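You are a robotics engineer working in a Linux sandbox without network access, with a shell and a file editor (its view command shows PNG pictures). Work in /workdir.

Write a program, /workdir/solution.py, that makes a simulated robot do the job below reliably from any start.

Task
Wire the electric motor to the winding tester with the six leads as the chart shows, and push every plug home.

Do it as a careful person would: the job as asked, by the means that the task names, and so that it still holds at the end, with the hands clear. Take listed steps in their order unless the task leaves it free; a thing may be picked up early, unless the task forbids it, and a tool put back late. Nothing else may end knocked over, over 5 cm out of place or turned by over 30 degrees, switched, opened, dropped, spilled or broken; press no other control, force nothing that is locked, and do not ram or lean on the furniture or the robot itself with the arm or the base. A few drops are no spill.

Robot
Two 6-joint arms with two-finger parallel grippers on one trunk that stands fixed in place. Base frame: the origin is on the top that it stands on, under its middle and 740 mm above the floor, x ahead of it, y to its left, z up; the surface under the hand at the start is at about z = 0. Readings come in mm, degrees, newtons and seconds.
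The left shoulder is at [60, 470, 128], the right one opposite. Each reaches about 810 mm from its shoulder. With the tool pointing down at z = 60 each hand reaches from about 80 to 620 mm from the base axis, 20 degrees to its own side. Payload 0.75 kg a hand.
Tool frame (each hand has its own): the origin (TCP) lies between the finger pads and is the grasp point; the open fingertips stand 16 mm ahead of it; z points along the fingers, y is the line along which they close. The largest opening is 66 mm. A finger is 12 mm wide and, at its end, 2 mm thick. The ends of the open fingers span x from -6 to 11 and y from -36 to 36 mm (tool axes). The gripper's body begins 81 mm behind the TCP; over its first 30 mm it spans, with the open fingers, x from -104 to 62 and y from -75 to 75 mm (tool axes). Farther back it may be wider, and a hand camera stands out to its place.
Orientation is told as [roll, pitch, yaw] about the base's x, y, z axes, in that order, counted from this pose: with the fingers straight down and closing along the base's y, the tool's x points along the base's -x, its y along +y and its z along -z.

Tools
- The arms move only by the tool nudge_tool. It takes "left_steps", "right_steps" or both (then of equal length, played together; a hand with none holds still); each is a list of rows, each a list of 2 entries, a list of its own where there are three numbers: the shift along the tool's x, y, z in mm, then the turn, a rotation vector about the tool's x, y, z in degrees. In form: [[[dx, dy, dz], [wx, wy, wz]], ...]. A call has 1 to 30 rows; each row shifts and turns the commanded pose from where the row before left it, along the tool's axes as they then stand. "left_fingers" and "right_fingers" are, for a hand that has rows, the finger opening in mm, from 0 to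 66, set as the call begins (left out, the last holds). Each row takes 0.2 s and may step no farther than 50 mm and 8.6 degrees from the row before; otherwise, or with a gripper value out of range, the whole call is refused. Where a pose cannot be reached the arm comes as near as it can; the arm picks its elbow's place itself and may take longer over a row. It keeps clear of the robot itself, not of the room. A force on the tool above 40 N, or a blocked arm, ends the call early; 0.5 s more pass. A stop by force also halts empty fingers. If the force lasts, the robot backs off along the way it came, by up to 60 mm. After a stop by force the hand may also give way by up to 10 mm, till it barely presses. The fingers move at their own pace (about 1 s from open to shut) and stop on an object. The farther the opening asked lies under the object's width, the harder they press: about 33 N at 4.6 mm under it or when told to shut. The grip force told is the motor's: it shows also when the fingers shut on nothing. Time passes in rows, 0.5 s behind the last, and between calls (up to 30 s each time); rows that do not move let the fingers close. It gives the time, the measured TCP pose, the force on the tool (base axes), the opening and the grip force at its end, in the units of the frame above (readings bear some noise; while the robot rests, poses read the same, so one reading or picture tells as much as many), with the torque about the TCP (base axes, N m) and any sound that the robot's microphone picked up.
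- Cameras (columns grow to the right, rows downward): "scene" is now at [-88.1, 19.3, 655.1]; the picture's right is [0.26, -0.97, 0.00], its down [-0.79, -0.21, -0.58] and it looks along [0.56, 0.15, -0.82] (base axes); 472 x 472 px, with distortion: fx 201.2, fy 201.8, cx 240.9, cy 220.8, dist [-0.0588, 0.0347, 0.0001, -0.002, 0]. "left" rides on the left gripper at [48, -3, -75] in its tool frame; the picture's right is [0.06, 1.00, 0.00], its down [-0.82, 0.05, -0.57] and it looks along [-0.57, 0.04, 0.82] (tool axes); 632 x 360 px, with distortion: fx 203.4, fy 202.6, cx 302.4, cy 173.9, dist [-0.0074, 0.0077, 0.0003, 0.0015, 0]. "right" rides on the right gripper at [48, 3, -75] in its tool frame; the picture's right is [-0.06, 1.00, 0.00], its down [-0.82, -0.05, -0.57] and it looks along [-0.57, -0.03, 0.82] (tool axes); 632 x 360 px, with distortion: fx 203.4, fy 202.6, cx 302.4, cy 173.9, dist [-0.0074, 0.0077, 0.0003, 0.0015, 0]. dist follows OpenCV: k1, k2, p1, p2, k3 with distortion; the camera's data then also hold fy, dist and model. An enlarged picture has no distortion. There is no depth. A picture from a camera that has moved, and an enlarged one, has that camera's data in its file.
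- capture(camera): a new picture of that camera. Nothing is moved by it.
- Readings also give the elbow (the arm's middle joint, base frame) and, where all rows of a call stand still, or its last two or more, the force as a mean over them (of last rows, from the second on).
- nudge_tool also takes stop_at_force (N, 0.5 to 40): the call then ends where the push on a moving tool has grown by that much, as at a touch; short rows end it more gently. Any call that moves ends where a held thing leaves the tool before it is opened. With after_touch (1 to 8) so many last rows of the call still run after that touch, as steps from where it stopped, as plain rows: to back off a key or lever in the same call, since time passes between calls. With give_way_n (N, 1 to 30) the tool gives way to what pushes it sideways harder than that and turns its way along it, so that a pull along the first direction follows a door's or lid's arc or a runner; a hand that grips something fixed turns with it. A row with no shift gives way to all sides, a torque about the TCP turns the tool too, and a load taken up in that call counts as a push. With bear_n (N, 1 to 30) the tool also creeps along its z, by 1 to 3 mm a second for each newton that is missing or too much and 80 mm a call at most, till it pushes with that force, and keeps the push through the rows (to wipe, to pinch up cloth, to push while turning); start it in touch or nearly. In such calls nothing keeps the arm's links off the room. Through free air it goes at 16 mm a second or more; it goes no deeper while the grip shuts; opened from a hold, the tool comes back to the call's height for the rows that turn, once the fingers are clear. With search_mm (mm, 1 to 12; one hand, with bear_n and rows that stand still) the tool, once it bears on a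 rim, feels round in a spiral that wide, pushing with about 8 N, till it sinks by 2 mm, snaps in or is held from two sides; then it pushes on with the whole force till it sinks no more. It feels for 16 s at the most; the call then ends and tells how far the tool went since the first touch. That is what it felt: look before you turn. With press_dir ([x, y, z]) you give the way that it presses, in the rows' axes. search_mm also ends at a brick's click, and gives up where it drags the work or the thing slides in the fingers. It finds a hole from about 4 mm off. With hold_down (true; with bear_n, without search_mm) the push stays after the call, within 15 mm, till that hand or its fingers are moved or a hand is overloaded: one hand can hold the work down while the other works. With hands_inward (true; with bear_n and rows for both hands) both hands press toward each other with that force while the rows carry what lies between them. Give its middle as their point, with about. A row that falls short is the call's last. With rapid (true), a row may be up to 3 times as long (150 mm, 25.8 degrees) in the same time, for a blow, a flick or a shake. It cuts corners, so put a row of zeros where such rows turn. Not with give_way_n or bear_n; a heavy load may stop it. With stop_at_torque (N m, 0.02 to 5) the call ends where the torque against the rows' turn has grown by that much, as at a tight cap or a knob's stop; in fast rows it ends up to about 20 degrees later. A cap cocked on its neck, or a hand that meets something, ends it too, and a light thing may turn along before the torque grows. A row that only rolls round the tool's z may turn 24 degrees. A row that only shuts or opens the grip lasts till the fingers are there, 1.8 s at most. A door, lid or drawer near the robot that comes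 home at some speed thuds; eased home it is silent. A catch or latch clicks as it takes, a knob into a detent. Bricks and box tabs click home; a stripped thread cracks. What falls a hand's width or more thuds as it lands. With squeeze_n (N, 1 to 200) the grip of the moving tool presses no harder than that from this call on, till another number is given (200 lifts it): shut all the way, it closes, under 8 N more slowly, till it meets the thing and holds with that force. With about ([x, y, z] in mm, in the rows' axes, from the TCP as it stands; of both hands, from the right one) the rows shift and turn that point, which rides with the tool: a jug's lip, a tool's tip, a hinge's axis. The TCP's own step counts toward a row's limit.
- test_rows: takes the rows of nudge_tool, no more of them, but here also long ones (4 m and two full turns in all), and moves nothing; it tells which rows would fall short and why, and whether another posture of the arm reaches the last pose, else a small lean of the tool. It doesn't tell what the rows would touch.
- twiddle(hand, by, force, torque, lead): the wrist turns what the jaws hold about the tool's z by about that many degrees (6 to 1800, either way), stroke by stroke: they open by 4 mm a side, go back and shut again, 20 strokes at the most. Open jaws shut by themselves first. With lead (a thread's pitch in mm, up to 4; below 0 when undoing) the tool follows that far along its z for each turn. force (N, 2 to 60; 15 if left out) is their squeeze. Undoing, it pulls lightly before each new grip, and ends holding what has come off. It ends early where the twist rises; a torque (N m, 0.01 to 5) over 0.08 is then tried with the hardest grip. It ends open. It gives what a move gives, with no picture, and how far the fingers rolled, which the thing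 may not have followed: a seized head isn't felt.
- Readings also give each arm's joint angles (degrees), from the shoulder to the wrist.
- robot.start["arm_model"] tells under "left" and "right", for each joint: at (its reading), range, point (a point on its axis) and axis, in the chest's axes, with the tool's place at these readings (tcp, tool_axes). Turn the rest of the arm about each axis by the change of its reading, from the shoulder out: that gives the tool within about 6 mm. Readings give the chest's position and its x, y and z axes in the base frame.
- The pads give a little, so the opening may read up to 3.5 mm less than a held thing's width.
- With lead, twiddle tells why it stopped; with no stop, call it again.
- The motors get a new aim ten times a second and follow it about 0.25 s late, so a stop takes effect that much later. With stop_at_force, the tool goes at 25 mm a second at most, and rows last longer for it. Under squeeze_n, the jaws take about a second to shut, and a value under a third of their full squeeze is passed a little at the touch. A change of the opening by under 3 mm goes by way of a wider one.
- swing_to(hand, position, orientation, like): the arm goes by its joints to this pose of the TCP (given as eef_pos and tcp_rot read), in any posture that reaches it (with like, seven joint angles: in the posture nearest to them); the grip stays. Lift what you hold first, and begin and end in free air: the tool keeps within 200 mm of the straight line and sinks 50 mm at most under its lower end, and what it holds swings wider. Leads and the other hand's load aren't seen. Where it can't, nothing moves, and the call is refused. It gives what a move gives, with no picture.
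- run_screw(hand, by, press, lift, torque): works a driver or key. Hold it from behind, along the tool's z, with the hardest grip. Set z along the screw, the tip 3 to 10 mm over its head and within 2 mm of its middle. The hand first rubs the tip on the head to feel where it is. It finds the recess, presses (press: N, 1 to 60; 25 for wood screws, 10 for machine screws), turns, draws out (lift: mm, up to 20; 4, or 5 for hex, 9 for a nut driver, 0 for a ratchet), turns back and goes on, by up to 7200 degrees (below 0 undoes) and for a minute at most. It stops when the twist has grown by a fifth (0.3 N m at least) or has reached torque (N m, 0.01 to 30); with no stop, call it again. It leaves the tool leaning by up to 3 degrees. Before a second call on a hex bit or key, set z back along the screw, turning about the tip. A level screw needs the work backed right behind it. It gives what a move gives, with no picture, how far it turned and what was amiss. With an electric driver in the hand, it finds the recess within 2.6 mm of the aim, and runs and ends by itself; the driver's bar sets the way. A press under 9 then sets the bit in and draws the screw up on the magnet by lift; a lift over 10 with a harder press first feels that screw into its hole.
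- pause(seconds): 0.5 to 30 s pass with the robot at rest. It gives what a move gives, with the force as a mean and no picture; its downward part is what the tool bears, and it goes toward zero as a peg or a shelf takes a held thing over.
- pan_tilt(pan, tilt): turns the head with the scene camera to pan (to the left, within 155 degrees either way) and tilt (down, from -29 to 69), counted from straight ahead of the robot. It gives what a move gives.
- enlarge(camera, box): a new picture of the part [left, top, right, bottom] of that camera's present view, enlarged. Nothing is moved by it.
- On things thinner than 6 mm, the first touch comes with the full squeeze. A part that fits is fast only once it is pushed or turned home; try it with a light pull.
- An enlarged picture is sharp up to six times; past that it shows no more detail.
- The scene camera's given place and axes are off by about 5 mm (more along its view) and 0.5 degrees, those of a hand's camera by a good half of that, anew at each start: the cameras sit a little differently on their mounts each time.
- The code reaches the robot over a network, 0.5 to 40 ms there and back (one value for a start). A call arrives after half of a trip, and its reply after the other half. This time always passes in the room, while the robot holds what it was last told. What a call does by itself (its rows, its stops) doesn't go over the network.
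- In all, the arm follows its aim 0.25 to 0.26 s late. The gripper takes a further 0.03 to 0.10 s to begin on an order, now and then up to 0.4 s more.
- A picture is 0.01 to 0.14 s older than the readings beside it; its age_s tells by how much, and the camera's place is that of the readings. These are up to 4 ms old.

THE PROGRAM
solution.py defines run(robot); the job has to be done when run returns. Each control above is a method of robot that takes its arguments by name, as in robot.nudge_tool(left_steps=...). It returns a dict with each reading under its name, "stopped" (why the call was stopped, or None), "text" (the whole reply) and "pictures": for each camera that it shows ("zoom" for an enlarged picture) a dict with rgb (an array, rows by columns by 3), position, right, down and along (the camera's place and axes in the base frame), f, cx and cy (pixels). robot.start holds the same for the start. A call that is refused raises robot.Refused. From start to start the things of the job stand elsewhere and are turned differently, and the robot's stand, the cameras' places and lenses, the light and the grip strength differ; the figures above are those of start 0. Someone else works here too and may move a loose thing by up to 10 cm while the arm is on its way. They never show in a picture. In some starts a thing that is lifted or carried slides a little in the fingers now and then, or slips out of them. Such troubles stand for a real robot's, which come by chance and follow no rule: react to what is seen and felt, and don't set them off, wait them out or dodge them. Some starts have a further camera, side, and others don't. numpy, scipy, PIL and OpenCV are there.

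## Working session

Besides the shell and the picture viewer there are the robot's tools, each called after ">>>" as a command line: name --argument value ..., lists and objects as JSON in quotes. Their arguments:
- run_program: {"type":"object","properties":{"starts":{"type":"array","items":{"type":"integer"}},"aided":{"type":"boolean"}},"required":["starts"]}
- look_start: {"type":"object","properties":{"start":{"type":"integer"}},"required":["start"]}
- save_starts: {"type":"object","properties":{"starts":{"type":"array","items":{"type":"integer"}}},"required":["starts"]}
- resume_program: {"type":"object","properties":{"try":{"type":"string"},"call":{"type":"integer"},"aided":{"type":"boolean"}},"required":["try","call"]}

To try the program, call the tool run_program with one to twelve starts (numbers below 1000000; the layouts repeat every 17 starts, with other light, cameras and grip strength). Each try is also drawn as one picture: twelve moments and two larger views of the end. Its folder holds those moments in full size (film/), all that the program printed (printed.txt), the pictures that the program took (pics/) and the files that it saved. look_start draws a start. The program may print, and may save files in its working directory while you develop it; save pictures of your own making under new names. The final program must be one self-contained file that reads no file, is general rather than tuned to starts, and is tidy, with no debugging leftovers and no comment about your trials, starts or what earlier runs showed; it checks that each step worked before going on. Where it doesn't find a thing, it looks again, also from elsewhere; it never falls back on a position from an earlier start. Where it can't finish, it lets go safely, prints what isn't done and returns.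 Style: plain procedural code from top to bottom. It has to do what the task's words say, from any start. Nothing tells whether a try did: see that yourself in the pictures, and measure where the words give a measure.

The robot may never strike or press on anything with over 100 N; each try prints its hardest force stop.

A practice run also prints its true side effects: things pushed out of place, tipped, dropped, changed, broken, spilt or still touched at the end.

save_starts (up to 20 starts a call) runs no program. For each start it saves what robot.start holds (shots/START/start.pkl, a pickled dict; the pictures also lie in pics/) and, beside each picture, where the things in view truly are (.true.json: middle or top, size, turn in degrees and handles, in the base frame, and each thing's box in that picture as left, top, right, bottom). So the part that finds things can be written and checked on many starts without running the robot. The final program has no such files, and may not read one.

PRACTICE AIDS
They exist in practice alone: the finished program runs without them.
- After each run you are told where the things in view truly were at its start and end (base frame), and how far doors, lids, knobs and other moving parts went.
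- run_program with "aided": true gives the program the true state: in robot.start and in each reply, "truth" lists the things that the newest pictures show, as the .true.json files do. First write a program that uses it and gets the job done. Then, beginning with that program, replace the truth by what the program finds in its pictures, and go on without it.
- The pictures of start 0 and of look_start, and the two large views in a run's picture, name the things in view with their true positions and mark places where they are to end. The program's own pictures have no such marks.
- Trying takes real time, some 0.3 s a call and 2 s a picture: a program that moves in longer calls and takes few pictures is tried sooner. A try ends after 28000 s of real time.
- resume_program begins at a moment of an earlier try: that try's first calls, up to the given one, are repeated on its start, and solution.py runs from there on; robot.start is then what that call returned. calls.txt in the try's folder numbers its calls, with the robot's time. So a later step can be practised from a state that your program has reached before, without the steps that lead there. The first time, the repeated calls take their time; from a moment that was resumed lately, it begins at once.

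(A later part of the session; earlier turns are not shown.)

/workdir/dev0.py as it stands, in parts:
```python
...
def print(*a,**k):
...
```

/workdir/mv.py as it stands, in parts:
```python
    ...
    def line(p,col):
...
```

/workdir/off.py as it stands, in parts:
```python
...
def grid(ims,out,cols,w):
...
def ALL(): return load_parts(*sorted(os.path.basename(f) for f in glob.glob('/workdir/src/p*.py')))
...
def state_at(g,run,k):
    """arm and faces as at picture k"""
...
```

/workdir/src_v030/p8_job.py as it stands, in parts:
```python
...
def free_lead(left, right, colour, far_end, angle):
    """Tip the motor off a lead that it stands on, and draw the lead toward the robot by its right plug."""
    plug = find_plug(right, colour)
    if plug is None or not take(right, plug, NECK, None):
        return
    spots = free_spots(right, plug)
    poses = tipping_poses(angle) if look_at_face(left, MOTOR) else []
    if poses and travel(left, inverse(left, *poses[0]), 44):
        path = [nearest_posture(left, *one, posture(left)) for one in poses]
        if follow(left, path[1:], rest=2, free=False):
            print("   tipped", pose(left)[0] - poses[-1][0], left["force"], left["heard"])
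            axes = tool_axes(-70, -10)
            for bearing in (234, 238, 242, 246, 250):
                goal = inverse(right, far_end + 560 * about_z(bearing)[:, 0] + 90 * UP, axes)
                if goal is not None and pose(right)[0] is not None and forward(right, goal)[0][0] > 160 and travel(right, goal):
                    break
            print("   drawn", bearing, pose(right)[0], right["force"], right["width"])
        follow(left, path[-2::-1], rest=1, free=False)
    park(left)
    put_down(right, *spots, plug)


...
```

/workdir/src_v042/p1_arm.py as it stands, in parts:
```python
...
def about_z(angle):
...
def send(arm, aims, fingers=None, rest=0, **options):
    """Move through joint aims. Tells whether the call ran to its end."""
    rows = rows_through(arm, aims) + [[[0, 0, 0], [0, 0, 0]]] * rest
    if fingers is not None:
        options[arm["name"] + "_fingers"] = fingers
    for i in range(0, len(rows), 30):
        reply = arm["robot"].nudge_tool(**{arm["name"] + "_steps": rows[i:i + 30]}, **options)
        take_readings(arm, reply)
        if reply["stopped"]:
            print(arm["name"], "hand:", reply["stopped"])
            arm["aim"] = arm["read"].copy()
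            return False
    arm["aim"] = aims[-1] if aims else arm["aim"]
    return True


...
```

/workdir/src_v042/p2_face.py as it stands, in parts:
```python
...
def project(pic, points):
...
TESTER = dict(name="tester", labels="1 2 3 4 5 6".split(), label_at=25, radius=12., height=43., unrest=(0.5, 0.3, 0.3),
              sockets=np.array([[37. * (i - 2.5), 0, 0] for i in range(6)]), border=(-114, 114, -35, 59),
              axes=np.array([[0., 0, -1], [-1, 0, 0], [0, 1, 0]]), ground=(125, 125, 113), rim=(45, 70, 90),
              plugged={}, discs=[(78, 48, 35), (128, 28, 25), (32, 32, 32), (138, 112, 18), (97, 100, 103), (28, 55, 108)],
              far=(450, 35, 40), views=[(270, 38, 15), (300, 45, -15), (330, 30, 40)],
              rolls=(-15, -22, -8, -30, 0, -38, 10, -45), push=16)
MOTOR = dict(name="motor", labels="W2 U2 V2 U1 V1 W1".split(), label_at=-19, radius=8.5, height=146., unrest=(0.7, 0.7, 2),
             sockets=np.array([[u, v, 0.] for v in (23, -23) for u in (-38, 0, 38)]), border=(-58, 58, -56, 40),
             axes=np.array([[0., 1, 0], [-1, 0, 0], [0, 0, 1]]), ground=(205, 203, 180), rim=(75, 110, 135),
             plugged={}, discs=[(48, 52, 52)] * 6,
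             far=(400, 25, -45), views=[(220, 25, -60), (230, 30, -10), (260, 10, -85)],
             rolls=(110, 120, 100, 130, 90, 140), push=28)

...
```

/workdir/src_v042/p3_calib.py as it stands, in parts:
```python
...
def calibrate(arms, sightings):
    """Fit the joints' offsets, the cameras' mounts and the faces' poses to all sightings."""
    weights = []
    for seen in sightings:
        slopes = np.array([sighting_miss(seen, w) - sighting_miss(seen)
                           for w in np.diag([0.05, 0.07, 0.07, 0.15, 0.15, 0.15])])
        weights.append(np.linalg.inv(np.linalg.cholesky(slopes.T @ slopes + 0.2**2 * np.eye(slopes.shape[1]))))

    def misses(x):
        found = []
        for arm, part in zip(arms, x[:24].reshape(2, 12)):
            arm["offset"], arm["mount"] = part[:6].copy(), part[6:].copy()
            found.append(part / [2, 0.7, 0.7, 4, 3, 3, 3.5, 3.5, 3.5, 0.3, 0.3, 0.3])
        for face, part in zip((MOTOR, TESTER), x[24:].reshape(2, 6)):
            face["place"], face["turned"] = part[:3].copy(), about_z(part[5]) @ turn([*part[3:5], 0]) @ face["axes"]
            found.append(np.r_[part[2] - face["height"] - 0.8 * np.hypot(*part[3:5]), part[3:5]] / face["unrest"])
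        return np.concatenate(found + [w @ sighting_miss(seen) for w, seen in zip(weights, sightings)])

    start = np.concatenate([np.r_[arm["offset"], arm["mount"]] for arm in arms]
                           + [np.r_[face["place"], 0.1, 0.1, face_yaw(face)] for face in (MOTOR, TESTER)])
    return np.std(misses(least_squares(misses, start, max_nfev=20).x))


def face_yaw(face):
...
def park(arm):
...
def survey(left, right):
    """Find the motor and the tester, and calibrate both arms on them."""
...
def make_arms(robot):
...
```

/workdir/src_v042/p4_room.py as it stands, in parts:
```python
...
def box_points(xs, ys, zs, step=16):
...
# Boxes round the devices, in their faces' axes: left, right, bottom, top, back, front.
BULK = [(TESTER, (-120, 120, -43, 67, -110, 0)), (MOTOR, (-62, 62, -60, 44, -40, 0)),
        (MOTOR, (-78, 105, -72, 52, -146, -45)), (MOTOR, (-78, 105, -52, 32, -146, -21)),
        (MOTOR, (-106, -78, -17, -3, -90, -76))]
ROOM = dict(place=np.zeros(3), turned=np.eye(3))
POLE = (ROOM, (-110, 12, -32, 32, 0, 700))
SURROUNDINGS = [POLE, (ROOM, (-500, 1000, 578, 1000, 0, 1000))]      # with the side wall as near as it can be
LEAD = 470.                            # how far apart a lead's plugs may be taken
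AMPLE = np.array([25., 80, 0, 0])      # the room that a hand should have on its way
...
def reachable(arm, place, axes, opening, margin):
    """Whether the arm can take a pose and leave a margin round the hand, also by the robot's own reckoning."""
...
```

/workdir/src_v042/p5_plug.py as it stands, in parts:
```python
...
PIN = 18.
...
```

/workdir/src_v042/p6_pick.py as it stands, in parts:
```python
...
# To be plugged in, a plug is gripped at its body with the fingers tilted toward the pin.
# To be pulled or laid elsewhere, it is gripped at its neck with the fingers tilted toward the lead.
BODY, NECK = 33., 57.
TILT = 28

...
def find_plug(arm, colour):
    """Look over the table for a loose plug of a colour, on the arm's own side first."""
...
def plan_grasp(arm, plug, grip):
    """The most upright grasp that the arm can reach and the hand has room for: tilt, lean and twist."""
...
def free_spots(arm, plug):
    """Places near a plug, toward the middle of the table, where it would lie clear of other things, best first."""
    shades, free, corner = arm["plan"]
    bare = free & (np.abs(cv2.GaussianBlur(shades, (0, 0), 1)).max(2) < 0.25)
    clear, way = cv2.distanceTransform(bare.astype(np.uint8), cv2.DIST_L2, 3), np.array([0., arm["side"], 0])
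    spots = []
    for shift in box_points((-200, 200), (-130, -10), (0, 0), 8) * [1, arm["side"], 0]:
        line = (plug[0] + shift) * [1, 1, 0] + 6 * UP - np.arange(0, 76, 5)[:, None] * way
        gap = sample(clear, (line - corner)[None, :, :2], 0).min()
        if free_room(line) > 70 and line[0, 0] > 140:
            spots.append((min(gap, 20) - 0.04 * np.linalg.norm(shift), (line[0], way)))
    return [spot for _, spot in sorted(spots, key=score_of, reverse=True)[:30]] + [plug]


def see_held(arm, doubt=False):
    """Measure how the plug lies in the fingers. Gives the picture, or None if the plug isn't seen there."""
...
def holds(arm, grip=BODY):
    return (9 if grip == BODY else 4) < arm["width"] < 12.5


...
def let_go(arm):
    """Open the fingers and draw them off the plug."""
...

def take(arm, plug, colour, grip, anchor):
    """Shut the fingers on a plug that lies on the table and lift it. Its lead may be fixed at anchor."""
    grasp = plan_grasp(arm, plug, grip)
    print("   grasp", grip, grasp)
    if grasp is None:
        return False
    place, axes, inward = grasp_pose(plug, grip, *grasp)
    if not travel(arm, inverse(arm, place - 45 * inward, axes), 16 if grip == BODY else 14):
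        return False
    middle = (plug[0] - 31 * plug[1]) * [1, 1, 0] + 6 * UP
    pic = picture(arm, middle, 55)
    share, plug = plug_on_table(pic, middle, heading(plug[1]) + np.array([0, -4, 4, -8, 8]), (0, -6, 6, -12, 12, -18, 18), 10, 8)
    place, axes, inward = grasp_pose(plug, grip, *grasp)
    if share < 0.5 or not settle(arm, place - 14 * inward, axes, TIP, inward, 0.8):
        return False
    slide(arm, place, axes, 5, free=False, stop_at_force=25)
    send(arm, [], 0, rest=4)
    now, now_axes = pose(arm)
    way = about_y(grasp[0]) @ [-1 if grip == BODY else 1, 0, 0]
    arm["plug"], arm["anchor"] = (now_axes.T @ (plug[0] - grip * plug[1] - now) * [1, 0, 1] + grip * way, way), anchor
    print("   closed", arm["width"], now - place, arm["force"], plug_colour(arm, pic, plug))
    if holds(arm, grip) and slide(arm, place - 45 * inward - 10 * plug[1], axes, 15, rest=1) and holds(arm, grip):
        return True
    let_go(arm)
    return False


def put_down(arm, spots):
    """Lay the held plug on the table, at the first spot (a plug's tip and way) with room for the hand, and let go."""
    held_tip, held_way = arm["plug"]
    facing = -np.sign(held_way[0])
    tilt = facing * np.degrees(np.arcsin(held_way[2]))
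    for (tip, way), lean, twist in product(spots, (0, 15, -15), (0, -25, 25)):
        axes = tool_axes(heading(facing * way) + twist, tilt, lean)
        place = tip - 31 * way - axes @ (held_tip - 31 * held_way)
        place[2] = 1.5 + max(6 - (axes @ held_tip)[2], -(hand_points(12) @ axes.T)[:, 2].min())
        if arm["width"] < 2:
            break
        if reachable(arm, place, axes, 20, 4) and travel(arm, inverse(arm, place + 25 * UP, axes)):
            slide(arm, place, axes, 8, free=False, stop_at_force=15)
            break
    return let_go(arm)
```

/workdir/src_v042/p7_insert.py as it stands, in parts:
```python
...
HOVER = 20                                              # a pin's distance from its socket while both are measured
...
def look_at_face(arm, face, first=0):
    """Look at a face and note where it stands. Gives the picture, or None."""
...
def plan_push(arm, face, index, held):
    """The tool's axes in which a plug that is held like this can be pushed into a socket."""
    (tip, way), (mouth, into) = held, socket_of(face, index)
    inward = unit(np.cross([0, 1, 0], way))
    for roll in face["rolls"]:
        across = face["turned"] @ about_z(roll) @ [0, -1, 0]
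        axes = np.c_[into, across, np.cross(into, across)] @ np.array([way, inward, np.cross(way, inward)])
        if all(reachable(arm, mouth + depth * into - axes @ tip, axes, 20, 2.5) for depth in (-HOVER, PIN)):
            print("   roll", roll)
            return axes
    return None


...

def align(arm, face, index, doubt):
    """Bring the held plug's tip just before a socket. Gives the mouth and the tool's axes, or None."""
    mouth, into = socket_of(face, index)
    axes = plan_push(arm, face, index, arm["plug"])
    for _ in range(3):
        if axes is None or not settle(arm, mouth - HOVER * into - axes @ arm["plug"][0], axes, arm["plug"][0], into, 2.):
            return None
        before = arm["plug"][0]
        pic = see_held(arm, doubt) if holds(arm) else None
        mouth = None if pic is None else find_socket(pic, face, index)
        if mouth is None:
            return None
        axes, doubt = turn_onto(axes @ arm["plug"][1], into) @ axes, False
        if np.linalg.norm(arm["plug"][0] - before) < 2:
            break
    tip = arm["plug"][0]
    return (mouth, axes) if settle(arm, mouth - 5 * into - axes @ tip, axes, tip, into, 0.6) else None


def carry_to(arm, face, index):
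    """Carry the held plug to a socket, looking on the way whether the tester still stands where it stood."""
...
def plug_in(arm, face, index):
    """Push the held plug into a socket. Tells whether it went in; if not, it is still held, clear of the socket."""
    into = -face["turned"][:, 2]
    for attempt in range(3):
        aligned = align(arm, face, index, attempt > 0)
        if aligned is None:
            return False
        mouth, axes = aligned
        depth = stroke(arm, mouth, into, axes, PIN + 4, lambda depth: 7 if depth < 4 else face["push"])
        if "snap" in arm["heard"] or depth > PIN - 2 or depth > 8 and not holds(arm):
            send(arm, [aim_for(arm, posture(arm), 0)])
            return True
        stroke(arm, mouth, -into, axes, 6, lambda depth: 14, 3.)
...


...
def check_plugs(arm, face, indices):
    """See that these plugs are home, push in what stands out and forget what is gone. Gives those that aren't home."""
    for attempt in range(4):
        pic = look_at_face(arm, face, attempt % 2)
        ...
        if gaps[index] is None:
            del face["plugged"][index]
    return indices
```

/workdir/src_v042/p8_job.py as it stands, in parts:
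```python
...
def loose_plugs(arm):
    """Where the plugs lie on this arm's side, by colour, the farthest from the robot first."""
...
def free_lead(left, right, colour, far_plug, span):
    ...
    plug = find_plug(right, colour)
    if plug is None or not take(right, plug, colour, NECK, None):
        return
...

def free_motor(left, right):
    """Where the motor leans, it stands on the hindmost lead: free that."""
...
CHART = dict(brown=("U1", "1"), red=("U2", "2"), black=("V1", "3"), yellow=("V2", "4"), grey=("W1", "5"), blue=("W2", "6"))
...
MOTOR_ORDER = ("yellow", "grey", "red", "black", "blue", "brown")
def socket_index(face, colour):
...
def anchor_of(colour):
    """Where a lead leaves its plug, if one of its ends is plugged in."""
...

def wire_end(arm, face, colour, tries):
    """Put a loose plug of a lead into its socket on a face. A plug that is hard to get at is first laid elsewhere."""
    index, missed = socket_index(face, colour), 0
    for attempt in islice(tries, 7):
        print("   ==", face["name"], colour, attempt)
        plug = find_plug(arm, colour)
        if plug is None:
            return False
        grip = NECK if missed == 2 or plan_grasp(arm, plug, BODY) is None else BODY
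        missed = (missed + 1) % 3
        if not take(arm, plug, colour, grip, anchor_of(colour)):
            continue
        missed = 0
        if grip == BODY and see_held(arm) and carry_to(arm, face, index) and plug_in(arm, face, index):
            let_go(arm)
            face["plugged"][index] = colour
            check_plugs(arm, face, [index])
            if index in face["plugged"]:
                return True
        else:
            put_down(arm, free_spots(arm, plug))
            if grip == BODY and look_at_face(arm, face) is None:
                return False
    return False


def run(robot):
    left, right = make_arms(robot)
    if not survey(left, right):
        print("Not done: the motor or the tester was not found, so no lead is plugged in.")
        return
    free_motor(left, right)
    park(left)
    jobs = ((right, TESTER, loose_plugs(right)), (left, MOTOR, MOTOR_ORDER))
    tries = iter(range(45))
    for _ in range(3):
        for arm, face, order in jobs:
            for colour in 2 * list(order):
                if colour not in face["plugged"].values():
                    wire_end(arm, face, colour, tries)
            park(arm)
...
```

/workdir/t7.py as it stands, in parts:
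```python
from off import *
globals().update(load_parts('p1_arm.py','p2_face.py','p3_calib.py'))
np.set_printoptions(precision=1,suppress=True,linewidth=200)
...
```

```bash
cd /workdir && cat mk.py dev0.py full.py off.py lg.sh; cat feas.py feas2.py
```

```text
import sys,glob,base64,zlib,pickle
src=''.join(open(f).read() for f in sorted(glob.glob('/workdir/src/p*.py')))
if len(sys.argv)>1:
    src+=open('/workdir/dev0.py').read()+open(sys.argv[1]).read()
if len(sys.argv)>2:
    b=open(sys.argv[2],'rb').read();src+='\nSTATE=%r\n'%base64.b64encode(zlib.compress(b)).decode();print('resume at call',pickle.loads(b)['calls'])
compile(src,'solution.py','exec');open('/workdir/solution.py','w').write(src)

import sys, pickle, time, base64, zlib
np.set_printoptions(precision=2,suppress=True,linewidth=200)
CAP=[800];LOG=[];CALLS=[0];LAST={}
class Counted:
    def __init__(s,r): s.r=r;s.start=r.start
    def __getattr__(s,n):
        def f(*a,**k):
            if CALLS[0]>CAP[0]: raise SystemError('dev cap')
            CALLS[0]+=1;out=getattr(s.r,n)(*a,**k);LAST['reply']=out
            if 'truth' in out: LAST['truth']=out['truth']
            return out
        return f
def bare(arm): return {k:(v.copy() if hasattr(v,'copy') else v) for k,v in arm.items() if k not in('robot','other','reply','plan')}
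_send=send
def send(arm,aims,*a,**k):
    q0=arm['read'].copy();ok=_send(arm,aims,*a,**k)
    LOG.append(dict(tag='send',call=CALLS[0],hand=arm['name'],q0=q0,aims=aims,read=arm['read'].copy(),force=arm['force'],ok=ok,width=arm['width'],opts=(a,k),reply={k:v for k,v in LAST['reply'].items() if k not in('pictures','truth')}));return ok
_picture=picture
def picture(arm,*a,**k):
    pic=_picture(arm,*a,**k)
    LOG.append(dict(tag='pic',call=CALLS[0],name=LAST.pop('name',sys._getframe(1).f_code.co_name),plugged=[dict(f['plugged']) for f in(MOTOR,TESTER)],hand=arm['name'],pic=dict(pic,image=pic['image'].astype(np.uint8)),arm=bare(arm),args=a,faces=[(f.get('place'),f.get('turned')) for f in(MOTOR,TESTER)]));print('      [pic %d call %d]'%(sum(e['tag']=='pic' for e in LOG)-1,CALLS[0]));return pic
def named(n): LAST['name']=n
def save(): pickle.dump(LOG,open('log.pkl','wb'))
def snap(name,arms,**more):
    pickle.dump(dict(calls=CALLS[0],arms=[bare(a) for a in arms],motor=MOTOR,tester=TESTER,more=more),open('snap_%s.pkl'%name,'wb'));print('   snap',name,'at call',CALLS[0])
def restore(robot):
    d=pickle.loads(zlib.decompress(base64.b64decode(STATE)));CALLS[0]=d['calls'];[f.update({k:v for k,v in d[n].items() if k in('place','turned','plugged')}) for f,n in((MOTOR,'motor'),(TESTER,'tester'))]
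    for a in d['arms']: a['robot']=robot;a.setdefault('heard','')
    return d['arms'],d['more']
_run=run
def run(robot):
    try: experiment(Counted(robot))
    except SystemError as e: print(e)
    finally: save()
def watch(arm,tg,hw=60,name='watch'):
    named(name);return picture(arm,np.array(tg,float),hw)
def show(a,t=''):
    print(t,'tcp',pose(a)[0],'F',a['force'],'w',a['width'])
def heard():
    t=LAST['reply']['text'];return [l for l in t.split('\n') if any(w in l.lower() for w in('sound','click','hear','thud','stop','felt','sank','went'))]

import builtins
OUT=open('out.txt','w')
def print(*a,**k):
    builtins.print(*a,**k,file=OUT);OUT.flush()
    if not(a and str(a[0]).startswith('  ')): builtins.print(*a,**k)
ARMS=[]
_make_arms=make_arms
def make_arms(robot):
    ARMS[:]=_make_arms(robot);return tuple(ARMS)
_wire_end=wire_end
def wire_end(arm,face,colour,tries):
    c0=CALLS[0];snap(face['name'][0]+'_'+colour+'_%d'%c0,ARMS)
    ok=_wire_end(arm,face,colour,tries);print(face['name'][0],colour,int(ok),CALLS[0]-c0);return ok
_free_motor=free_motor
def free_motor(l,r):
    snap('survey',ARMS);_free_motor(l,r);snap('freed',ARMS)
    print('lean %.2f'%np.degrees(np.arccos(MOTOR["turned"][2,2])),CALLS[0])
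def experiment(robot): _run(robot)
# offline helpers
import pickle, glob, json, sys, time, os
def load_parts(*names):
    g={}
    exec(compile(''.join(open('/workdir/src/'+n).read() for n in names),'parts','exec'),g); return g
def logof(s,pat=('009','010')):
    for p in pat:
        f=f'/workdir/runs/{p}_start{s}/log.pkl'
        if os.path.exists(f): return pickle.load(open(f,'rb'))
def fpic(e):
    import numpy as np
    return dict(e['pic'],image=e['pic']['image'].astype(np.float32))
def grid(ims,out,cols,w):
    import cv2, numpy as np
    ims=[cv2.resize(np.clip(i,0,255).astype(np.uint8),(w,int(round(i.shape[0]*w/i.shape[1]))),interpolation=cv2.INTER_AREA if i.shape[1]>w else cv2.INTER_CUBIC) for i in ims]
    h=max(i.shape[0] for i in ims);rows=(len(ims)+cols-1)//cols
    o=np.zeros((rows*(h+3),cols*(w+3),3),np.uint8)
    for k,i in enumerate(ims):
        if i.ndim==2:i=np.dstack([i]*3)
        o[k//cols*(h+3):k//cols*(h+3)+i.shape[0],k%cols*(w+3):k%cols*(w+3)+w]=i
    cv2.imwrite('/workdir/v/'+out+'.png',o[...,::-1])
def ALL(): return load_parts(*sorted(os.path.basename(f) for f in glob.glob('/workdir/src/p*.py')))
def rlog(d): return pickle.load(open(f'/workdir/runs/{d}/log.pkl','rb'))
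def dots(im,px,col=(0,255,0),r=1.2):
    import cv2
    for u,v in px:
        if abs(u)<5000 and abs(v)<5000: cv2.circle(im,(int(u*8),int(v*8)),int(8*r),col,-1,cv2.LINE_AA,3)
def plot(series,w,h,title=''):
    """series: list of (x,y,colour,line)"""
    import cv2, numpy as np
    im=np.full((h,w,3),255,np.uint8)
    X=np.concatenate([np.asarray(s[0],float) for s in series]);Y=np.concatenate([np.asarray(s[1],float) for s in series])
    x0,x1,y0,y1=X.min(),X.max()+1e-9,Y.min(),Y.max()+1e-9
    f=lambda x,y:np.c_[40+(np.asarray(x,float)-x0)/(x1-x0)*(w-50),h-18-(np.asarray(y,float)-y0)/(y1-y0)*(h-28)].astype(int)
    for k,(a,b) in enumerate(((x0,x1),(y0,y1))):
        st=10**np.floor(np.log10((b-a)/2));st*=(1 if (b-a)/st<8 else 2 if (b-a)/st<14 else 5)
        for v in np.arange(np.ceil(a/st),b/st)*st:
            p=f([v,v],[y0,y1]) if k==0 else f([x0,x1],[v,v])
            cv2.line(im,tuple(map(int,p[0])),tuple(map(int,p[1])),(215,)*3 if abs(v)>1e-9 else (120,)*3)
            cv2.putText(im,'%g'%round(v,4),(int(p[0,0])-8,h-4) if k==0 else (1,int(p[0,1])+4),0,.38,(0,0,0),1)
    for x,y,c,line in series:
        p=f(x,y)
        if line: cv2.polylines(im,[p.astype(np.int32)],False,c,1,cv2.LINE_AA)
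        for q in p: cv2.circle(im,(int(q[0]),int(q[1])),2,c,-1)
    cv2.putText(im,title,(50,14),0,.5,(0,0,0),1)
    return im
def state_at(g,run,k):
    """arm and faces as at picture k"""
    import copy
    e=[e for e in rlog(run) if e['tag']=='pic'][k]
    for f,(p,A),pl in zip((g['MOTOR'],g['TESTER']),e['faces'],e['plugged']):
        f['place'],f['turned'],f['plugged']=p,A,pl
    g['note_surroundings']()
    return copy.deepcopy(e['arm']),e
# lg.sh RUN from to : short log
sed -n "/$2/,/$3/p" runs/$1/out.txt | grep -v "rim \|roll" | sed 's/\[pic \([0-9]*\) call \([0-9]*\)\]/p\1c\2/; s/  */ /g; s/\(\.[0-9][0-9]\)[0-9]*/\1/g; s/np.int64//g' | awk '/^ p[0-9]/{printf "%s",$0;next}{print}' | cut -c1-140 | awk '/^ push/{n++; if(n%3==1||/snap/)print; next}{n=0;print}'
from off import *
g=ALL();globals().update(g);np.set_printoptions(precision=0,suppress=True,linewidth=200)
arms={e['hand']:e['arm'] for e in rlog('037_start19') if e['tag']=='pic'}
rng=np.random.default_rng(0)
SUR=g['SURROUNDINGS'];SUR[1:]=[]
for s in range(17):
    P={}
    for f in glob.glob(f'shots/{s}/pics/*.true.json'):
        for t in json.load(open(f))['things']:
            if 'plug' in t['name']: P[(t['name'][:3],round(t['centre'][1]))]=t
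    for k,t in P.items():
        c=np.array(t['centre']);side=np.sign(c[1]);
        if np.hypot(c[0]-60,abs(c[1])-470)>230: continue
        way=about_z(t['yaw']-180+90*side)[:,0];plug=(c+31*way,way);a=arms['left' if side>0 else 'right'];out=[]
        for i in range(8):
            a['offset']=rng.uniform(-1,1,6)*[3,.5,.5,7,3,4]
            b=plan_grasp(a,plug,BODY);n=None if b else plan_grasp(a,plug,NECK)
            out.append('B%d,%d,%d'%b if b else 'N%d,%d,%d'%n if n else '----')
        print(s,k[0],c[:2],round(heading(way)),*out)
from off import *
g=ALL();globals().update(g);np.set_printoptions(precision=0,suppress=True,linewidth=200)
g['print']=lambda *a:None
way=about_y(TILT)@[-1,0,0];held=(np.array([-24.3,0,26]),way)
for run in ('043_start49','043_start46','042_start36','042_start33','043_start47'):
    P=[e for e in rlog(run) if e['tag']=='pic'];arms={e['hand']:e['arm'] for e in P}
    state_at(g,run,len(P)-1);print(run,MOTOR['place'])
    for i,l in enumerate(MOTOR['labels']):
        MOTOR['plugged']={k:'x' for k in range(6) if k!=i};out=[]
        for h in ('left','right'):
            ok=[]
            for r in range(-180,180,10):
                MOTOR['rolls']=(r,)
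                if plan_push(arms[h],MOTOR,i,held) is not None: ok.append(r)
            out.append(ok)
        print('  ',l,out)
```

```bash
cd /workdir && ls runs/043_start49/ && grep -n "== motor yellow" runs/043_start49/out.txt | head -3 && bash lg.sh 043_start49 "== motor yellow 12" "== motor grey" | head -60; cat fv.py
```

```text
calls.txt
film
film.png
log.pkl
out.txt
pics
printed.txt
snap_freed.pkl
snap_m_black_452.pkl
snap_m_blue_486.pkl
snap_m_brown_524.pkl
snap_m_grey_379.pkl
snap_m_red_416.pkl
snap_m_yellow_358.pkl
snap_m_yellow_561.pkl
snap_m_yellow_693.pkl
snap_survey.pkl
snap_t_black_67.pkl
snap_t_blue_104.pkl
snap_t_brown_145.pkl
snap_t_grey_313.pkl
snap_t_red_211.pkl
snap_t_yellow_248.pkl
solution.py
345:   == motor yellow 6
352:   == motor yellow 7
359:   == motor yellow 8
 == motor yellow 12
 p76c378 candidate 0.26 [368.5 304.5 6. ] 48.0
 p77c379 on table 0.40 0.99 [367.94 304.52 8.89] 51 -2
 on table 0.34 0.66 [364.5 300.19 5.83] -130 0
 grasp 57.0 None
m yellow 0 21
 snap m_grey_379 at call 379
 == motor grey 13
# fv.py RUN cols w idx... : pictures with the stored plug model
from off import *
globals().update(ALL())
run=sys.argv[1];cols=int(sys.argv[2]);w=int(sys.argv[3])
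P=[e for e in rlog(run) if e['tag']=='pic'];ims=[]
for k in map(int,sys.argv[4:]):
    e=P[k];im=e['pic']['image'];im=np.clip(im*(200/np.percentile(im,97)),0,255).astype(np.uint8);a=e['arm']
    if 'plug' in a and e['name']=='see_held':
        p,A=pose(a);dots(im,project(e['pic'],plug_outline(e['pic'],p+A@a['plug'][0],A@a['plug'][1],80)[0]),r=.8)
    cv2.putText(im,'%d %s c%d'%(k,e['name'],e['call']),(3,18),0,.7,(255,0,255),2);ims.append(im)
grid(ims,'a',cols,w)
```

```bash
cd /workdir && python fv.py 043_start49 2 632 76 77 && echo ok
```

```text
ok
```

View /workdir/v/a.png

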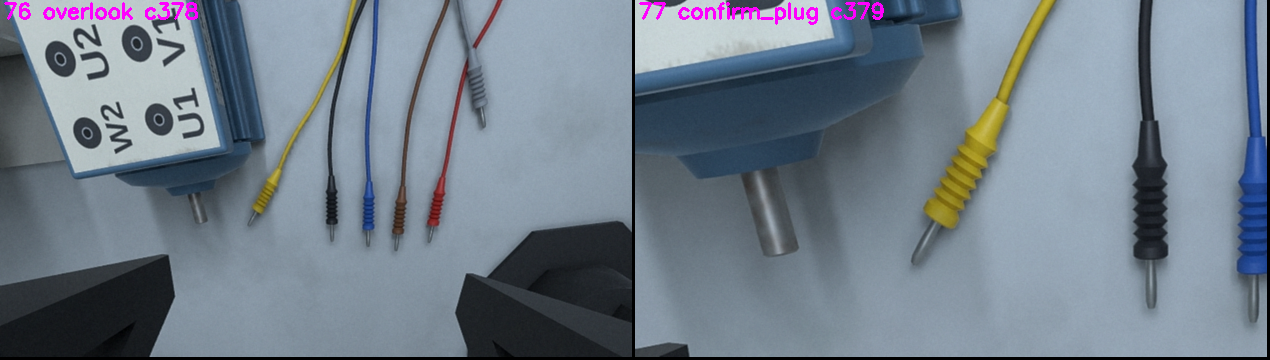

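```bash
cd /workdir && cat > t35.py <<'E'
from off import *
g=ALL();globals().update(g);np.set_printoptions(precision=1,suppress=True,linewidth=200)
arm,e=state_at(g,'043_start49',77)
print(MOTOR['place'],face_yaw(MOTOR))
way=about_z(51)[:,0];mid=np.array([367.94,304.52,6.]);plug=(mid+31*way,way)
print((mid-MOTOR['place'])@MOTOR['turned'])
def test():
    for grip in (BODY,NECK,75.,95.):
        t=time.time();print(grip,plan_grasp(arm,plug,grip),round(time.time()-t,2))
test()
B=g['BULK']
B[2:]=[(MOTOR,(-52,47,-72,52,-146,-134)),(MOTOR,(-66,105,-70,50,-107,-59)),(MOTOR,(-66,105,-65,45,-126,-40)),(MOTOR,(-66,105,-52,32,-146,-27)),(MOTOR,(-66,105,-34,14,-146,-22)),
 (MOTOR,(-76,-66,-52,32,-125,-41)),(MOTOR,(-86,-76,-32,12,-105,-61)),(MOTOR,(-112,-86,-17,-3,-90,-76))]
test()
im=e['pic']['image'].copy()
arm,e=state_at(g,'043_start49',76)
im=np.ascontiguousarray(np.clip(e['pic']['image']*1.3,0,255).astype(np.uint8))
for f,b in B[1:]:
    P=f['place']+box_points(b[:2],b[2:4],b[4:],500)@f['turned'].T
    px=project(e['pic'],P)
    for i in range(8):
        for j in range(i):
            if (np.abs(box_points(b[:2],b[2:4],b[4:],500)[i]-box_points(b[:2],b[2:4],b[4:],500)[j])>0).sum()==1:
                cv2.line(im,tuple(map(int,px[i]*8)),tuple(map(int,px[j]*8)),(255,0,255),1,cv2.LINE_AA,3)
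grid([im[:260,:340]],'a',1,900)
E
python t35.py
```

```text
[429.5 204.6 145. ] 2.2759295248370677
[-102.1  -57.2 -139.3]
33.0 None 0.07
57.0 None 0.29
75.0 None 0.26
95.0 (-8, np.int64(24), 0) 0.06
33.0 None 0.08
57.0 (28, np.int64(24), 12) 0.11
75.0 (28, np.int64(45), 0) 0.15
95.0 (-8, np.int64(24), 0) 0.08
```

View /workdir/v/a.png

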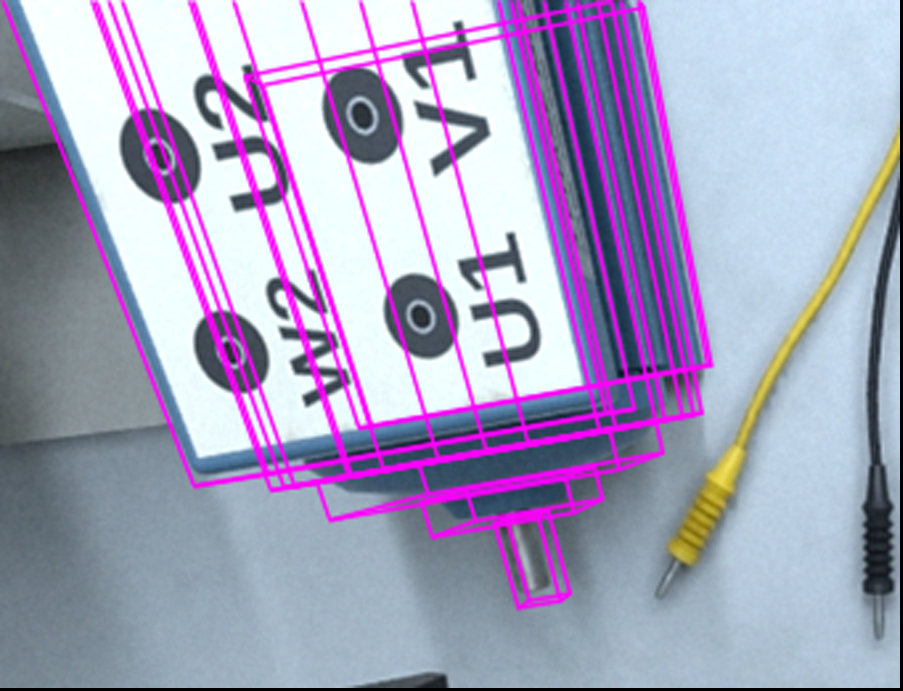

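```bash
cd /workdir && cat ps2.py; python ps2.py 'runs/04[23]*' | tail -40; python feas2.py | cut -c1-220 | head -16
```

```text
import re,sys,glob,numpy as np
np.set_printoptions(precision=1,suppress=True,linewidth=200)
for f in sorted(sum((glob.glob('runs/%s/out.txt'%p) for p in sys.argv[1:]),[])):
    S=[];rows=None
    for l in open(f):
        if '==' in l: cur=l.split()[1:3]
        if l.startswith('   socket'): rows=[];S.append((cur,rows))
        if l.startswith('   push') and rows is not None:
            v=[float(x) for x in re.findall(r'-?\d+\.?\d*',l)];rows.append(v[:4]+[v[7],'snap' in l])
    for face in ('tester','motor'):
        ok=[];bad=[]
        for cur,rows in S:
            if cur[0]!=face or not rows: continue
            R=np.array(rows)
            if R[:,5].any():
                m=(R[:,3]>5)&(R[:,3]<12);ok.append(R[m,1:3].mean(0) if m.any() else [np.nan]*2)
            else:
                k=R[:,0].argmax();m=R[:k+1,3]>-1.2;bad.append('%s(%.1f,%.1f)d%.0f'%(cur[1][:3],*R[:k+1][m][0,1:3],R[k,3]) if m.any() else cur[1][:3]+' d%.1f'%R[k,3])
        print(f[5:16],face[0],'in',np.nanmean(ok,0),'sd',np.nanstd(ok,0),*bad)
043_start49 [429. 205. 145.]
   W2 [[-180, 70, 80, 90, 100, 110, 120, 130, 170], []]
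   U2 [[-180], []]
   V2 [[-180, -170, -160, -130], [-130]]
   U1 [[-180, -170, -160, 70, 80, 90, 100, 110, 120, 130, 160, 170], []]
   V1 [[-180, -170, -160, 90, 160, 170], []]
   W1 [[-180, -170, -160, -150, -140, -130, -120, 160, 170], [-150, -140, -130, -110]]
043_start46 [504. 151. 148.]
   W2 [[-180, 70, 80, 90, 100, 110, 120, 130, 170], []]
   U2 [[-180], []]
   V2 [[-180, -170, -160], []]
   U1 [[-180, -170, -160, 60, 70, 80, 90, 100, 110, 120, 160, 170], []]
   V1 [[-180, -170, -160, 90, 160, 170], []]
   W1 [[-180, -170, -160, -150, -140, 160, 170], [-160, -150, -140]]
042_start36 [480. 274. 147.]
   W2 [[-180, 70, 80, 90, 100, 110, 120, 130], []]
```

```bash
cd /workdir && python - <<'E'
import glob,re,numpy as np
for f in sorted(glob.glob('runs/04[23]*/out.txt')):
    big=[];n=0
    for l in open(f):
        m=re.match(r'\s+face ([\d.]+) of ([\d.]+) \[(.*?)\] \[(.*?)\]',l)
        if m:
            n+=1
            d=np.array(m[3].split(),float)
            if np.linalg.norm(d)>9 or float(m[1])<0.7: big.append((m[1],m[2],d.round().tolist()))
    print(f,n,big)
E
grep -h "hand:" runs/04[23]*/printed.txt | sort | uniq -c; for d in runs/04[23]*; do echo $d $(grep -E "^[tm] " $d/printed.txt | awk '{printf "%s%s:%s ",$1,substr($2,1,3),$4}'); done
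```

```text
runs/042_start33/out.txt 21 []
runs/042_start36/out.txt 21 []
runs/042_start39/out.txt 21 []
runs/042_start44/out.txt 21 []
runs/043_start40/out.txt 20 []
runs/043_start42/out.txt 21 []
runs/043_start43/out.txt 21 []
runs/043_start45/out.txt 21 []
runs/043_start46/out.txt 20 []
runs/043_start47/out.txt 21 []
runs/043_start48/out.txt 20 []
runs/043_start49/out.txt 31 []
      1 left hand: stopped in row 3 (left hand): the force on the tool changed by as much as was asked; the commanded pose now lies on the row's line, as far along as the tool got
      1 left hand: stopped in row 4 (left hand): the force on the tool changed by as much as was asked; the commanded pose now lies on the row's line, as far along as the tool got
      1 left hand: stopped in row 8 (left hand): the held thing left the tool; the commanded pose is now the measured one
      2 right hand: stopped in row 3 (right hand): the force on the tool changed by as much as was asked; the commanded pose now lies on the row's line, as far along as the tool got
runs/042_start33 tbla:52 tyel:40 tblu:39 tbro:38 tgre:40 tred:40 myel:51 mgre:40 mred:35 mbla:37 mblu:41 mbro:38
runs/042_start36 tyel:42 tbla:39 tblu:37 tbro:35 tred:41 tgre:38 myel:52 mgre:42 mred:37 mbla:35 mblu:35 mbro:34
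runs/042_start39 tbla:37 tblu:36 tbro:57 tred:35 tyel:37 tgre:43 myel:33 mgre:47 mred:38 mbla:37 mblu:36 mbro:37
runs/042_start44 tyel:39 tbla:37 tblu:40 tbro:41 tgre:39 tred:39 myel:50 mgre:35 mred:37 mbla:34 mblu:34 mbro:38
runs/043_start40 tyel:42 tblu:38 tbla:38 tgre:44 tred:39 tbro:39 myel:37 mgre:48 mred:32 mbla:39 mblu:49 mbro:36
runs/043_start42 tyel:38 tbla:40 tblu:35 tbro:35 tgre:36 tred:35 myel:52 mgre:37 mred:38 mbla:33 mblu:32 mbro:38
runs/043_start43 tbla:34 tyel:37 tblu:36 tbro:35 tgre:39 tred:33 myel:52 mgre:47 mred:36 mbla:36 mblu:34 mbro:38
runs/043_start45 tyel:39 tbla:35 tblu:38 tbro:40 tred:36 tgre:43 myel:38 mgre:66 mred:52 mbla:33 mblu:37 mbro:56
runs/043_start46 tyel:84 tbla:38 tblu:37 tbro:37 tred:38 tgre:38 myel:40 mgre:37 mred:56 mbla:39 mblu:37 mbro:37
runs/043_start47 tyel:39 tbla:38 tblu:38 tbro:35 tgre:35 tred:34 myel:52 mgre:35 mred:36 mbla:37 mblu:47 mbro:35
runs/043_start48 tbro:54 tyel:36 tblu:34 tbla:35 tred:35 tgre:40 myel:33 mgre:39 mred:36 mbla:34 mblu:39 mbro:42
runs/043_start49 tbla:37 tblu:41 tbro:66 tred:37 tyel:65 tgre:44 myel:21 mgre:37 mred:36 mbla:34 mblu:38 mbro:37 myel:124
```

```bash
cd /workdir && python ps2.py '04[23]*'; grep -h -A3 "grasp " runs/04[23]*/out.txt | grep "on table" | awk '{print $4}' | sort -n | head -20 | tr '\n' ' '; echo; grep -h "closed" runs/04[23]*/out.txt | awk '{print $2}' | sort -n | uniq -c | tr '\n' ' '; echo;  grep -h "grasp " runs/04[23]*/out.txt | sed 's/np.int64//g' | sort | uniq -c | sort -rn
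```

```text
042_start33 t in [0.1 0.8] sd [0.2 0.3]
042_start33 m in [-0.1  0.1] sd [0.3 0.2]
042_start36 t in [0.1 1. ] sd [0.2 0.3]
042_start36 m in [-0.1  0.2] sd [0.3 0.2]
042_start39 t in [-0.   0.9] sd [0.3 0.3] bro(-0.5,-0.2)d-0
042_start39 m in [-0.3  0.5] sd [0.3 0.2] gre(-0.3,-0.8)d-0
042_start44 t in [0.1 0.5] sd [0.1 0.2]
042_start44 m in [-0.3  0.2] sd [0.1 0.2]
043_start40 t in [-0.1  0.4] sd [0.2 0.3]
043_start40 m in [-0.1  0.1] sd [0.1 0.1] blu(1.0,-0.5)d-0
043_start42 t in [-0.2  0.6] sd [0.2 0.4]
043_start42 m in [-0.1  0.4] sd [0.2 0.3]
043_start43 t in [-0.1  0.7] sd [0.2 0.2]
043_start43 m in [-0.1  0.4] sd [0.2 0.2] yel(-0.5,0.2)d1 gre(0.2,-0.3)d-0
043_start45 t in [-0.1  0.3] sd [0.2 0.3]
043_start45 m in [-0.2  0.1] sd [0.2 0.1] red(-0.5,-0.1)d-1
043_start46 t in [0.2 0.7] sd [0.2 0.3] yel(0.0,0.1)d12
043_start46 m in [-0.3  0.2] sd [0.1 0.3] red(-0.3,-0.1)d-0
043_start47 t in [-0.   0.3] sd [0.2 0.4]
043_start47 m in [-0.2  0. ] sd [0.2 0.3] blu(0.3,-0.1)d-0
043_start48 t in [0.2 0.7] sd [0.3 0.5]
043_start48 m in [-0.2  0.2] sd [0.1 0.3]
043_start49 t in [0.5 1.2] sd [0.2 0.2] bro(-0.6,0.5)d0 bro(-0.9,-0.5)d1 yel(0.1,0.0)d-0 yel(0.3,-0.4)d1
043_start49 m in [0.1 0.1] sd [0.1 0.2]
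0.40 0.79 0.81 0.81 0.82 0.83 0.83 0.85 0.86 0.86 0.87 0.87 0.87 0.88 0.89 0.89 0.89 0.90 0.90 0.91 
      1 3.1       1 5.4       3 5.5       2 5.6       1 5.7       3 5.8       3 5.9       1 6.2      23 10.6      29 10.7      42 10.8      47 10.9       2 11.0       1 11.1       9 11.2       2 11.3       1 11.4       1 11.5 
    126    grasp 33.0 (28, 0, 0)
     10    grasp 33.0 (28, 8, 0)
      8    grasp 33.0 (28, -8, 0)
      7    grasp 57.0 None
      6    grasp 33.0 (28, -15, 0)
      3    grasp 57.0 (18, (-31), 0)
      3    grasp 33.0 (28, -15, -10)
      2    grasp 57.0 (28, 0, 0)
      2    grasp 33.0 (28, 15, 0)
      1    grasp 57.0 (8, (-31), 0)
      1    grasp 57.0 (8, (-24), 0)
      1    grasp 57.0 (28, 0, 12)
      1    grasp 57.0 (28, 0, -24)
      1    grasp 57.0 (28, 0, -12)
      1    grasp 57.0 (28, (45), 24)
      1    grasp 57.0 (28, (24), 0)
      1    grasp 57.0 (28, (10), 12)
      1    grasp 57.0 (18, (-38), 0)
      1    grasp 57.0 (18, (-24), 0)
      1    grasp 57.0 (-8, (-31), 0)
      1    grasp 33.0 (34, 0, 0)
      1    grasp 33.0 (20, -15, 0)
```

```bash
cd /workdir && for d in runs/04[23]* runs/03[0279]*; do [ -f $d/out.txt ] && echo $d $(grep -E "^   lean" $d/out.txt | sed 's/   lean \[\([^]]*\)\].*/(\1)/' | uniq | head -4 | tr '\n' ' ') $(grep calibration $d/out.txt | cut -c15-24); done; grep -h "closed" runs/03*/out.txt | awk '{print $2}' | sort -n | uniq -c | head -12 | tr '\n' ' '
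```

```text
runs/042_start33 ( 0.51 -1.76) (-0.1 0.1) 10 0.3497
runs/042_start36 ( 0.15 -2.53) ( 0.21 -0.32) 10 0.3657
runs/042_start39 ( 1.4 -0.18) ( 0.05 -0.15) 10 0.2442
runs/042_start44 ( 1.86 -0.09) (-0. 0.09) 10 0.2094
runs/043_start40 (0.24 0.07) 10 0.2643
runs/043_start42 ( 1.43 -0.11) (-0.11 0.04) 10 0.2289
runs/043_start43 ( 1.77 -0.05) (-0.05 -0.19) 10 0.2181
runs/043_start45 (-0.04 -0.31) 10 0.3307
runs/043_start46 (-0.27 -0.24) 10 0.3981
runs/043_start47 ( 1.89 -0.13) (0.21 0.12) 10 0.2475
runs/043_start48 (-0.15 0.05) 10 0.2162
runs/043_start49 (2.18 0.19) ( 0.16 -0.04) 10 0.3282
runs/030_start1 10 0.3386
runs/030_start3 10 0.3338
runs/030_start4 10 0.2164
runs/030_start6 10 0.2941
runs/032_start0 lean 2.031164244104307 [511.29 268.09 146.86] -2.982431231691251 lean 0.17127758364545026 [492.96 256.41 144.65] 2.0642151483771443 10 0.2703
runs/032_start10 lean 1.845729511357837 [515.85 173.32 147.07] -3.3617502277217994 10 0.2363
runs/032_start2 lean 2.5251311277049 [480.26 266.78 148. ] 1.3464461843285562 10 0.4146
runs/032_start7 lean 0.19695913252706856 [497.63 147.58 145.72] 2.107540347972588 10 0.2698
runs/037_start19 10 0.4368
runs/037_start27 10 0.2319
runs/039_start19
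     43 0.0       1 1.9       3 2.6       1 2.8       1 4.0       1 4.8       1 5.1       1 5.4       3 5.5       4 5.6       1 5.7       7 5.8 
```

```bash
cd /workdir && python - <<'E'
import re
def sub(f,a,b,n=1):
    p='src/'+f;s=open(p).read();assert s.count(a)==n,(f,a,s.count(a));open(p,'w').write(s.replace(a,b))
sub('p4_room.py','''BULK = [(TESTER, (-120, 120, -43, 67, -110, 0)), (MOTOR, (-62, 62, -60, 44, -40, 0)),
        (MOTOR, (-78, 105, -72, 52, -146, -45)), (MOTOR, (-78, 105, -52, 32, -146, -21)),
        (MOTOR, (-106, -78, -17, -3, -90, -76))]
''','''BULK = [(TESTER, (-120, 120, -43, 67, -110, 0)),
        (MOTOR, (-62, 62, -60, 44, -40, 0)),                                                    # terminal box
        (MOTOR, (-52, 47, -72, 52, -146, -134)),                                                # feet
        (MOTOR, (-66, 105, -70, 50, -107, -59)), (MOTOR, (-66, 105, -65, 45, -126, -40)),       # barrel
        (MOTOR, (-76, 105, -52, 32, -140, -26)),
        (MOTOR, (-86, -76, -32, 12, -105, -61)), (MOTOR, (-112, -86, -17, -3, -90, -76))]       # hub and shaft
''')
sub('p1_arm.py','''            print(arm["name"], "hand:", reply["stopped"])''','''            print("   ", arm["name"], "hand:", reply["stopped"])''')
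sub('p2_face.py','rolls=(-15, -22, -8, -30, 0, -38, 10, -45), push=16)','rolls=(-15, -22, -8, -30, 0, -38, 10, -45), push=16, droop=0.5)')
sub('p2_face.py','rolls=(110, 120, 100, 130, 90, 140), push=28)','rolls=(110, 120, 100, 130, 90, 140, 200, 190, 210, 160, 170), push=28, droop=0.2)')
sub('p6_pick.py','''# To be pulled or laid elsewhere, it is gripped at its neck with the fingers tilted toward the lead.
BODY, NECK = 33., 57.
''','''# To be pulled or laid elsewhere, it is gripped at its neck or behind it with the fingers tilted toward the lead.
BODY, NECK, CORD = 33., 57., (80., 100.)
''')
sub('p6_pick.py','''    return [spot for _, spot in sorted(spots, key=score_of, reverse=True)[:30]] + [plug]''',
'''    spots = [spot for _, spot in sorted(spots, key=score_of, reverse=True)[:30]]
    return sorted(spots, key=lambda spot: plan_grasp(arm, spot, BODY) is None) + [plug]''')
sub('p6_pick.py','return (9 if grip == BODY else 4) < arm["width"] < 12.5','return (9 if grip == BODY else 1.5) < arm["width"] < 12.5')
sub('p6_pick.py','def take(arm, plug, colour, grip, anchor):','def take(arm, plug, grip, anchor):')
sub('p6_pick.py','''        if arm["width"] < 2:
            break
''','''        if not holds(arm, NECK):
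            break
''')
sub('p7_insert.py','''        if all(reachable(arm, mouth + depth * into - axes @ tip, axes, 20, 2.5) for depth in (-HOVER, PIN)):''',
'''        if all(reachable(arm, mouth + depth * into - axes @ tip, axes, opening, 2.5)
               for depth, opening in ((-HOVER, 10), (PIN, 10), (PIN, 20))):''')
sub('p7_insert.py','''def align(arm, face, index, doubt):
    """Bring the held plug's tip just before a socket. Gives the mouth and the tool's axes, or None."""''',
'''def align(arm, face, index, doubt, aside):
    """Bring the held plug's tip just before a socket, aimed aside of it against the hand's droop.
    Gives the point aimed at and the tool's axes, or None."""''')
sub('p7_insert.py','''    tip = arm["plug"][0]
    return (mouth, axes)''','''    tip, mouth = arm["plug"][0], mouth + aside * np.cross(into, axes[:, 1])
    return (mouth, axes)''')
sub('p7_insert.py','''    for attempt in range(3):
        aligned = align(arm, face, index, attempt > 0)''','''    for aside in (0, 0.6, -0.6):
        aligned = align(arm, face, index, aside != 0, face["droop"] + aside)''')
sub('p8_job.py','take(right, plug, colour, NECK, None)','take(right, plug, NECK, None)')
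s=open('src/p8_job.py').read()
i=s.index('def wire_end')
s=s[:i]+'''def wire_end(arm, face, colour, tries):
    """Put a loose plug of a lead into its socket on a face. A plug that is hard to get at is first laid elsewhere."""
    index, missed = socket_index(face, colour), 0
    for _ in islice(tries, 7):
        print("   ==", face["name"], colour, _)
        plug = find_plug(arm, colour)
        grips = [grip for grip in (BODY, BODY, NECK, *CORD) if plug and plan_grasp(arm, plug, grip)]
        if not grips:
            return False
        grip = grips[missed % len(grips)]
        missed += 1
        if not take(arm, plug, grip, anchor_of(colour)):
            continue
        missed = 0
        if grip == BODY and see_held(arm) and carry_to(arm, face, index) and plug_in(arm, face, index):
            let_go(arm)
            face["plugged"][index] = colour
            check_plugs(arm, face, [index])
            if index in face["plugged"]:
                return True
        else:
            put_down(arm, free_spots(arm, plug))
            if grip == BODY and look_at_face(arm, face) is None:
                return False
    return False


def wire_face(arm, face, order, tries, strict):
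    """Plug in what a face lacks. Unless the order is strict, a lead that fails is tried again after the others."""
    for colour in 2 * list(order):
        if colour not in face["plugged"].values() and not wire_end(arm, face, colour, tries) and strict:
            break
    park(arm)


def wire(left, right):
    """Do the job, going over it again while anything is left undone."""
    if not survey(left, right):
        print("The motor or the tester was not found.")
        return
    free_motor(left, right)
    park(left)
    tester_order, tries = loose_plugs(right), iter(range(45))
    for strict in (True, True, False, False):
        wire_face(right, TESTER, tester_order, tries, False)
        wire_face(left, MOTOR, MOTOR_ORDER, tries, strict)
        for arm, face in ((right, TESTER), (left, MOTOR)):
            check_plugs(arm, face, list(face["plugged"]))
            park(arm)
        if not undone():
            return


def undone():
    return [f"{colour} at the {face['name']}" for face in (TESTER, MOTOR) for colour in CHART
            if socket_index(face, colour) not in face["home"]]


def run(robot):
    left, right = make_arms(robot)
    try:
        wire(left, right)
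    except robot.Refused as refusal:
        print("Stopped, as the robot refused a call:", refusal)
        for arm in (left, right):
            if "plug" in arm:
                let_go(arm)
    print("Not plugged home: " + ", ".join(undone()) if undone() else "All six leads are plugged home at both ends.")
'''
open('src/p8_job.py','w').write(s)
sub('p2_face.py','plugged={}, discs=[(78','plugged={}, home=set(),\n              discs=[(78')
sub('p2_face.py','plugged={}, discs=[(48','plugged={}, home=set(), discs=[(48')
sub('p7_insert.py','''    """See that these plugs are home, push in what stands out and forget what is gone. Gives those that aren't home."""
    for attempt in range(4):''','''    """Note which of these plugs are home, push in what stands out and forget what is gone."""
    face["home"] |= set(indices)
    for attempt in range(4):''')
sub('p7_insert.py','''            del face["plugged"][index]
    return indices
''','''            del face["plugged"][index]
    face["home"] -= set(indices)
''')
sub('p3_calib.py','''    return np.std(misses(least_squares(misses, start, max_nfev=20).x))''','''    return np.std(misses(least_squares(misses, start, max_nfev=20).x))''')
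E
grep -n "Refused" -r dev0.py lib0.py | head; grep -n "plugged" dev0.py; cat e30.py
```

```text
22:    LOG.append(dict(tag='pic',call=CALLS[0],name=LAST.pop('name',sys._getframe(1).f_code.co_name),plugged=[dict(f['plugged']) for f in(MOTOR,TESTER)],hand=arm['name'],pic=dict(pic,image=pic['image'].astype(np.uint8)),arm=bare(arm),args=a,faces=[(f.get('place'),f.get('turned')) for f in(MOTOR,TESTER)]));print('      [pic %d call %d]'%(sum(e['tag']=='pic' for e in LOG)-1,CALLS[0]));return pic
28:    d=pickle.loads(zlib.decompress(base64.b64decode(STATE)));CALLS[0]=d['calls'];[f.update({k:v for k,v in d[n].items() if k in('place','turned','plugged')}) for f,n in((MOTOR,'motor'),(TESTER,'tester'))]
CAP[0]=130
ARMS=[]
_raise=raise_shaft
def raise_shaft(l,s,h,r):
    _raise(l,s,h,r)
    if r: watch(l,pose(l)[0],140)
_draw=draw_out
def draw_out(*a):
    _draw(*a);watch(ARMS[0],pose(ARMS[0])[0],140)
def experiment(robot):
    (L,R),_=restore(robot);ARMS[:]=L,R;note_surroundings();p0,y0=MOTOR['place'].copy(),face_yaw(MOTOR)
    free_lead(L,R,*next(iter(loose_plugs(L).items())),600);look_at_face(L,MOTOR)
    print('lean',np.degrees(MOTOR["turned"][:2,2]),MOTOR['place']-p0,round(face_yaw(MOTOR)-y0,1),CALLS[0],L['heard'])
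    overlook(L,350,230)
```

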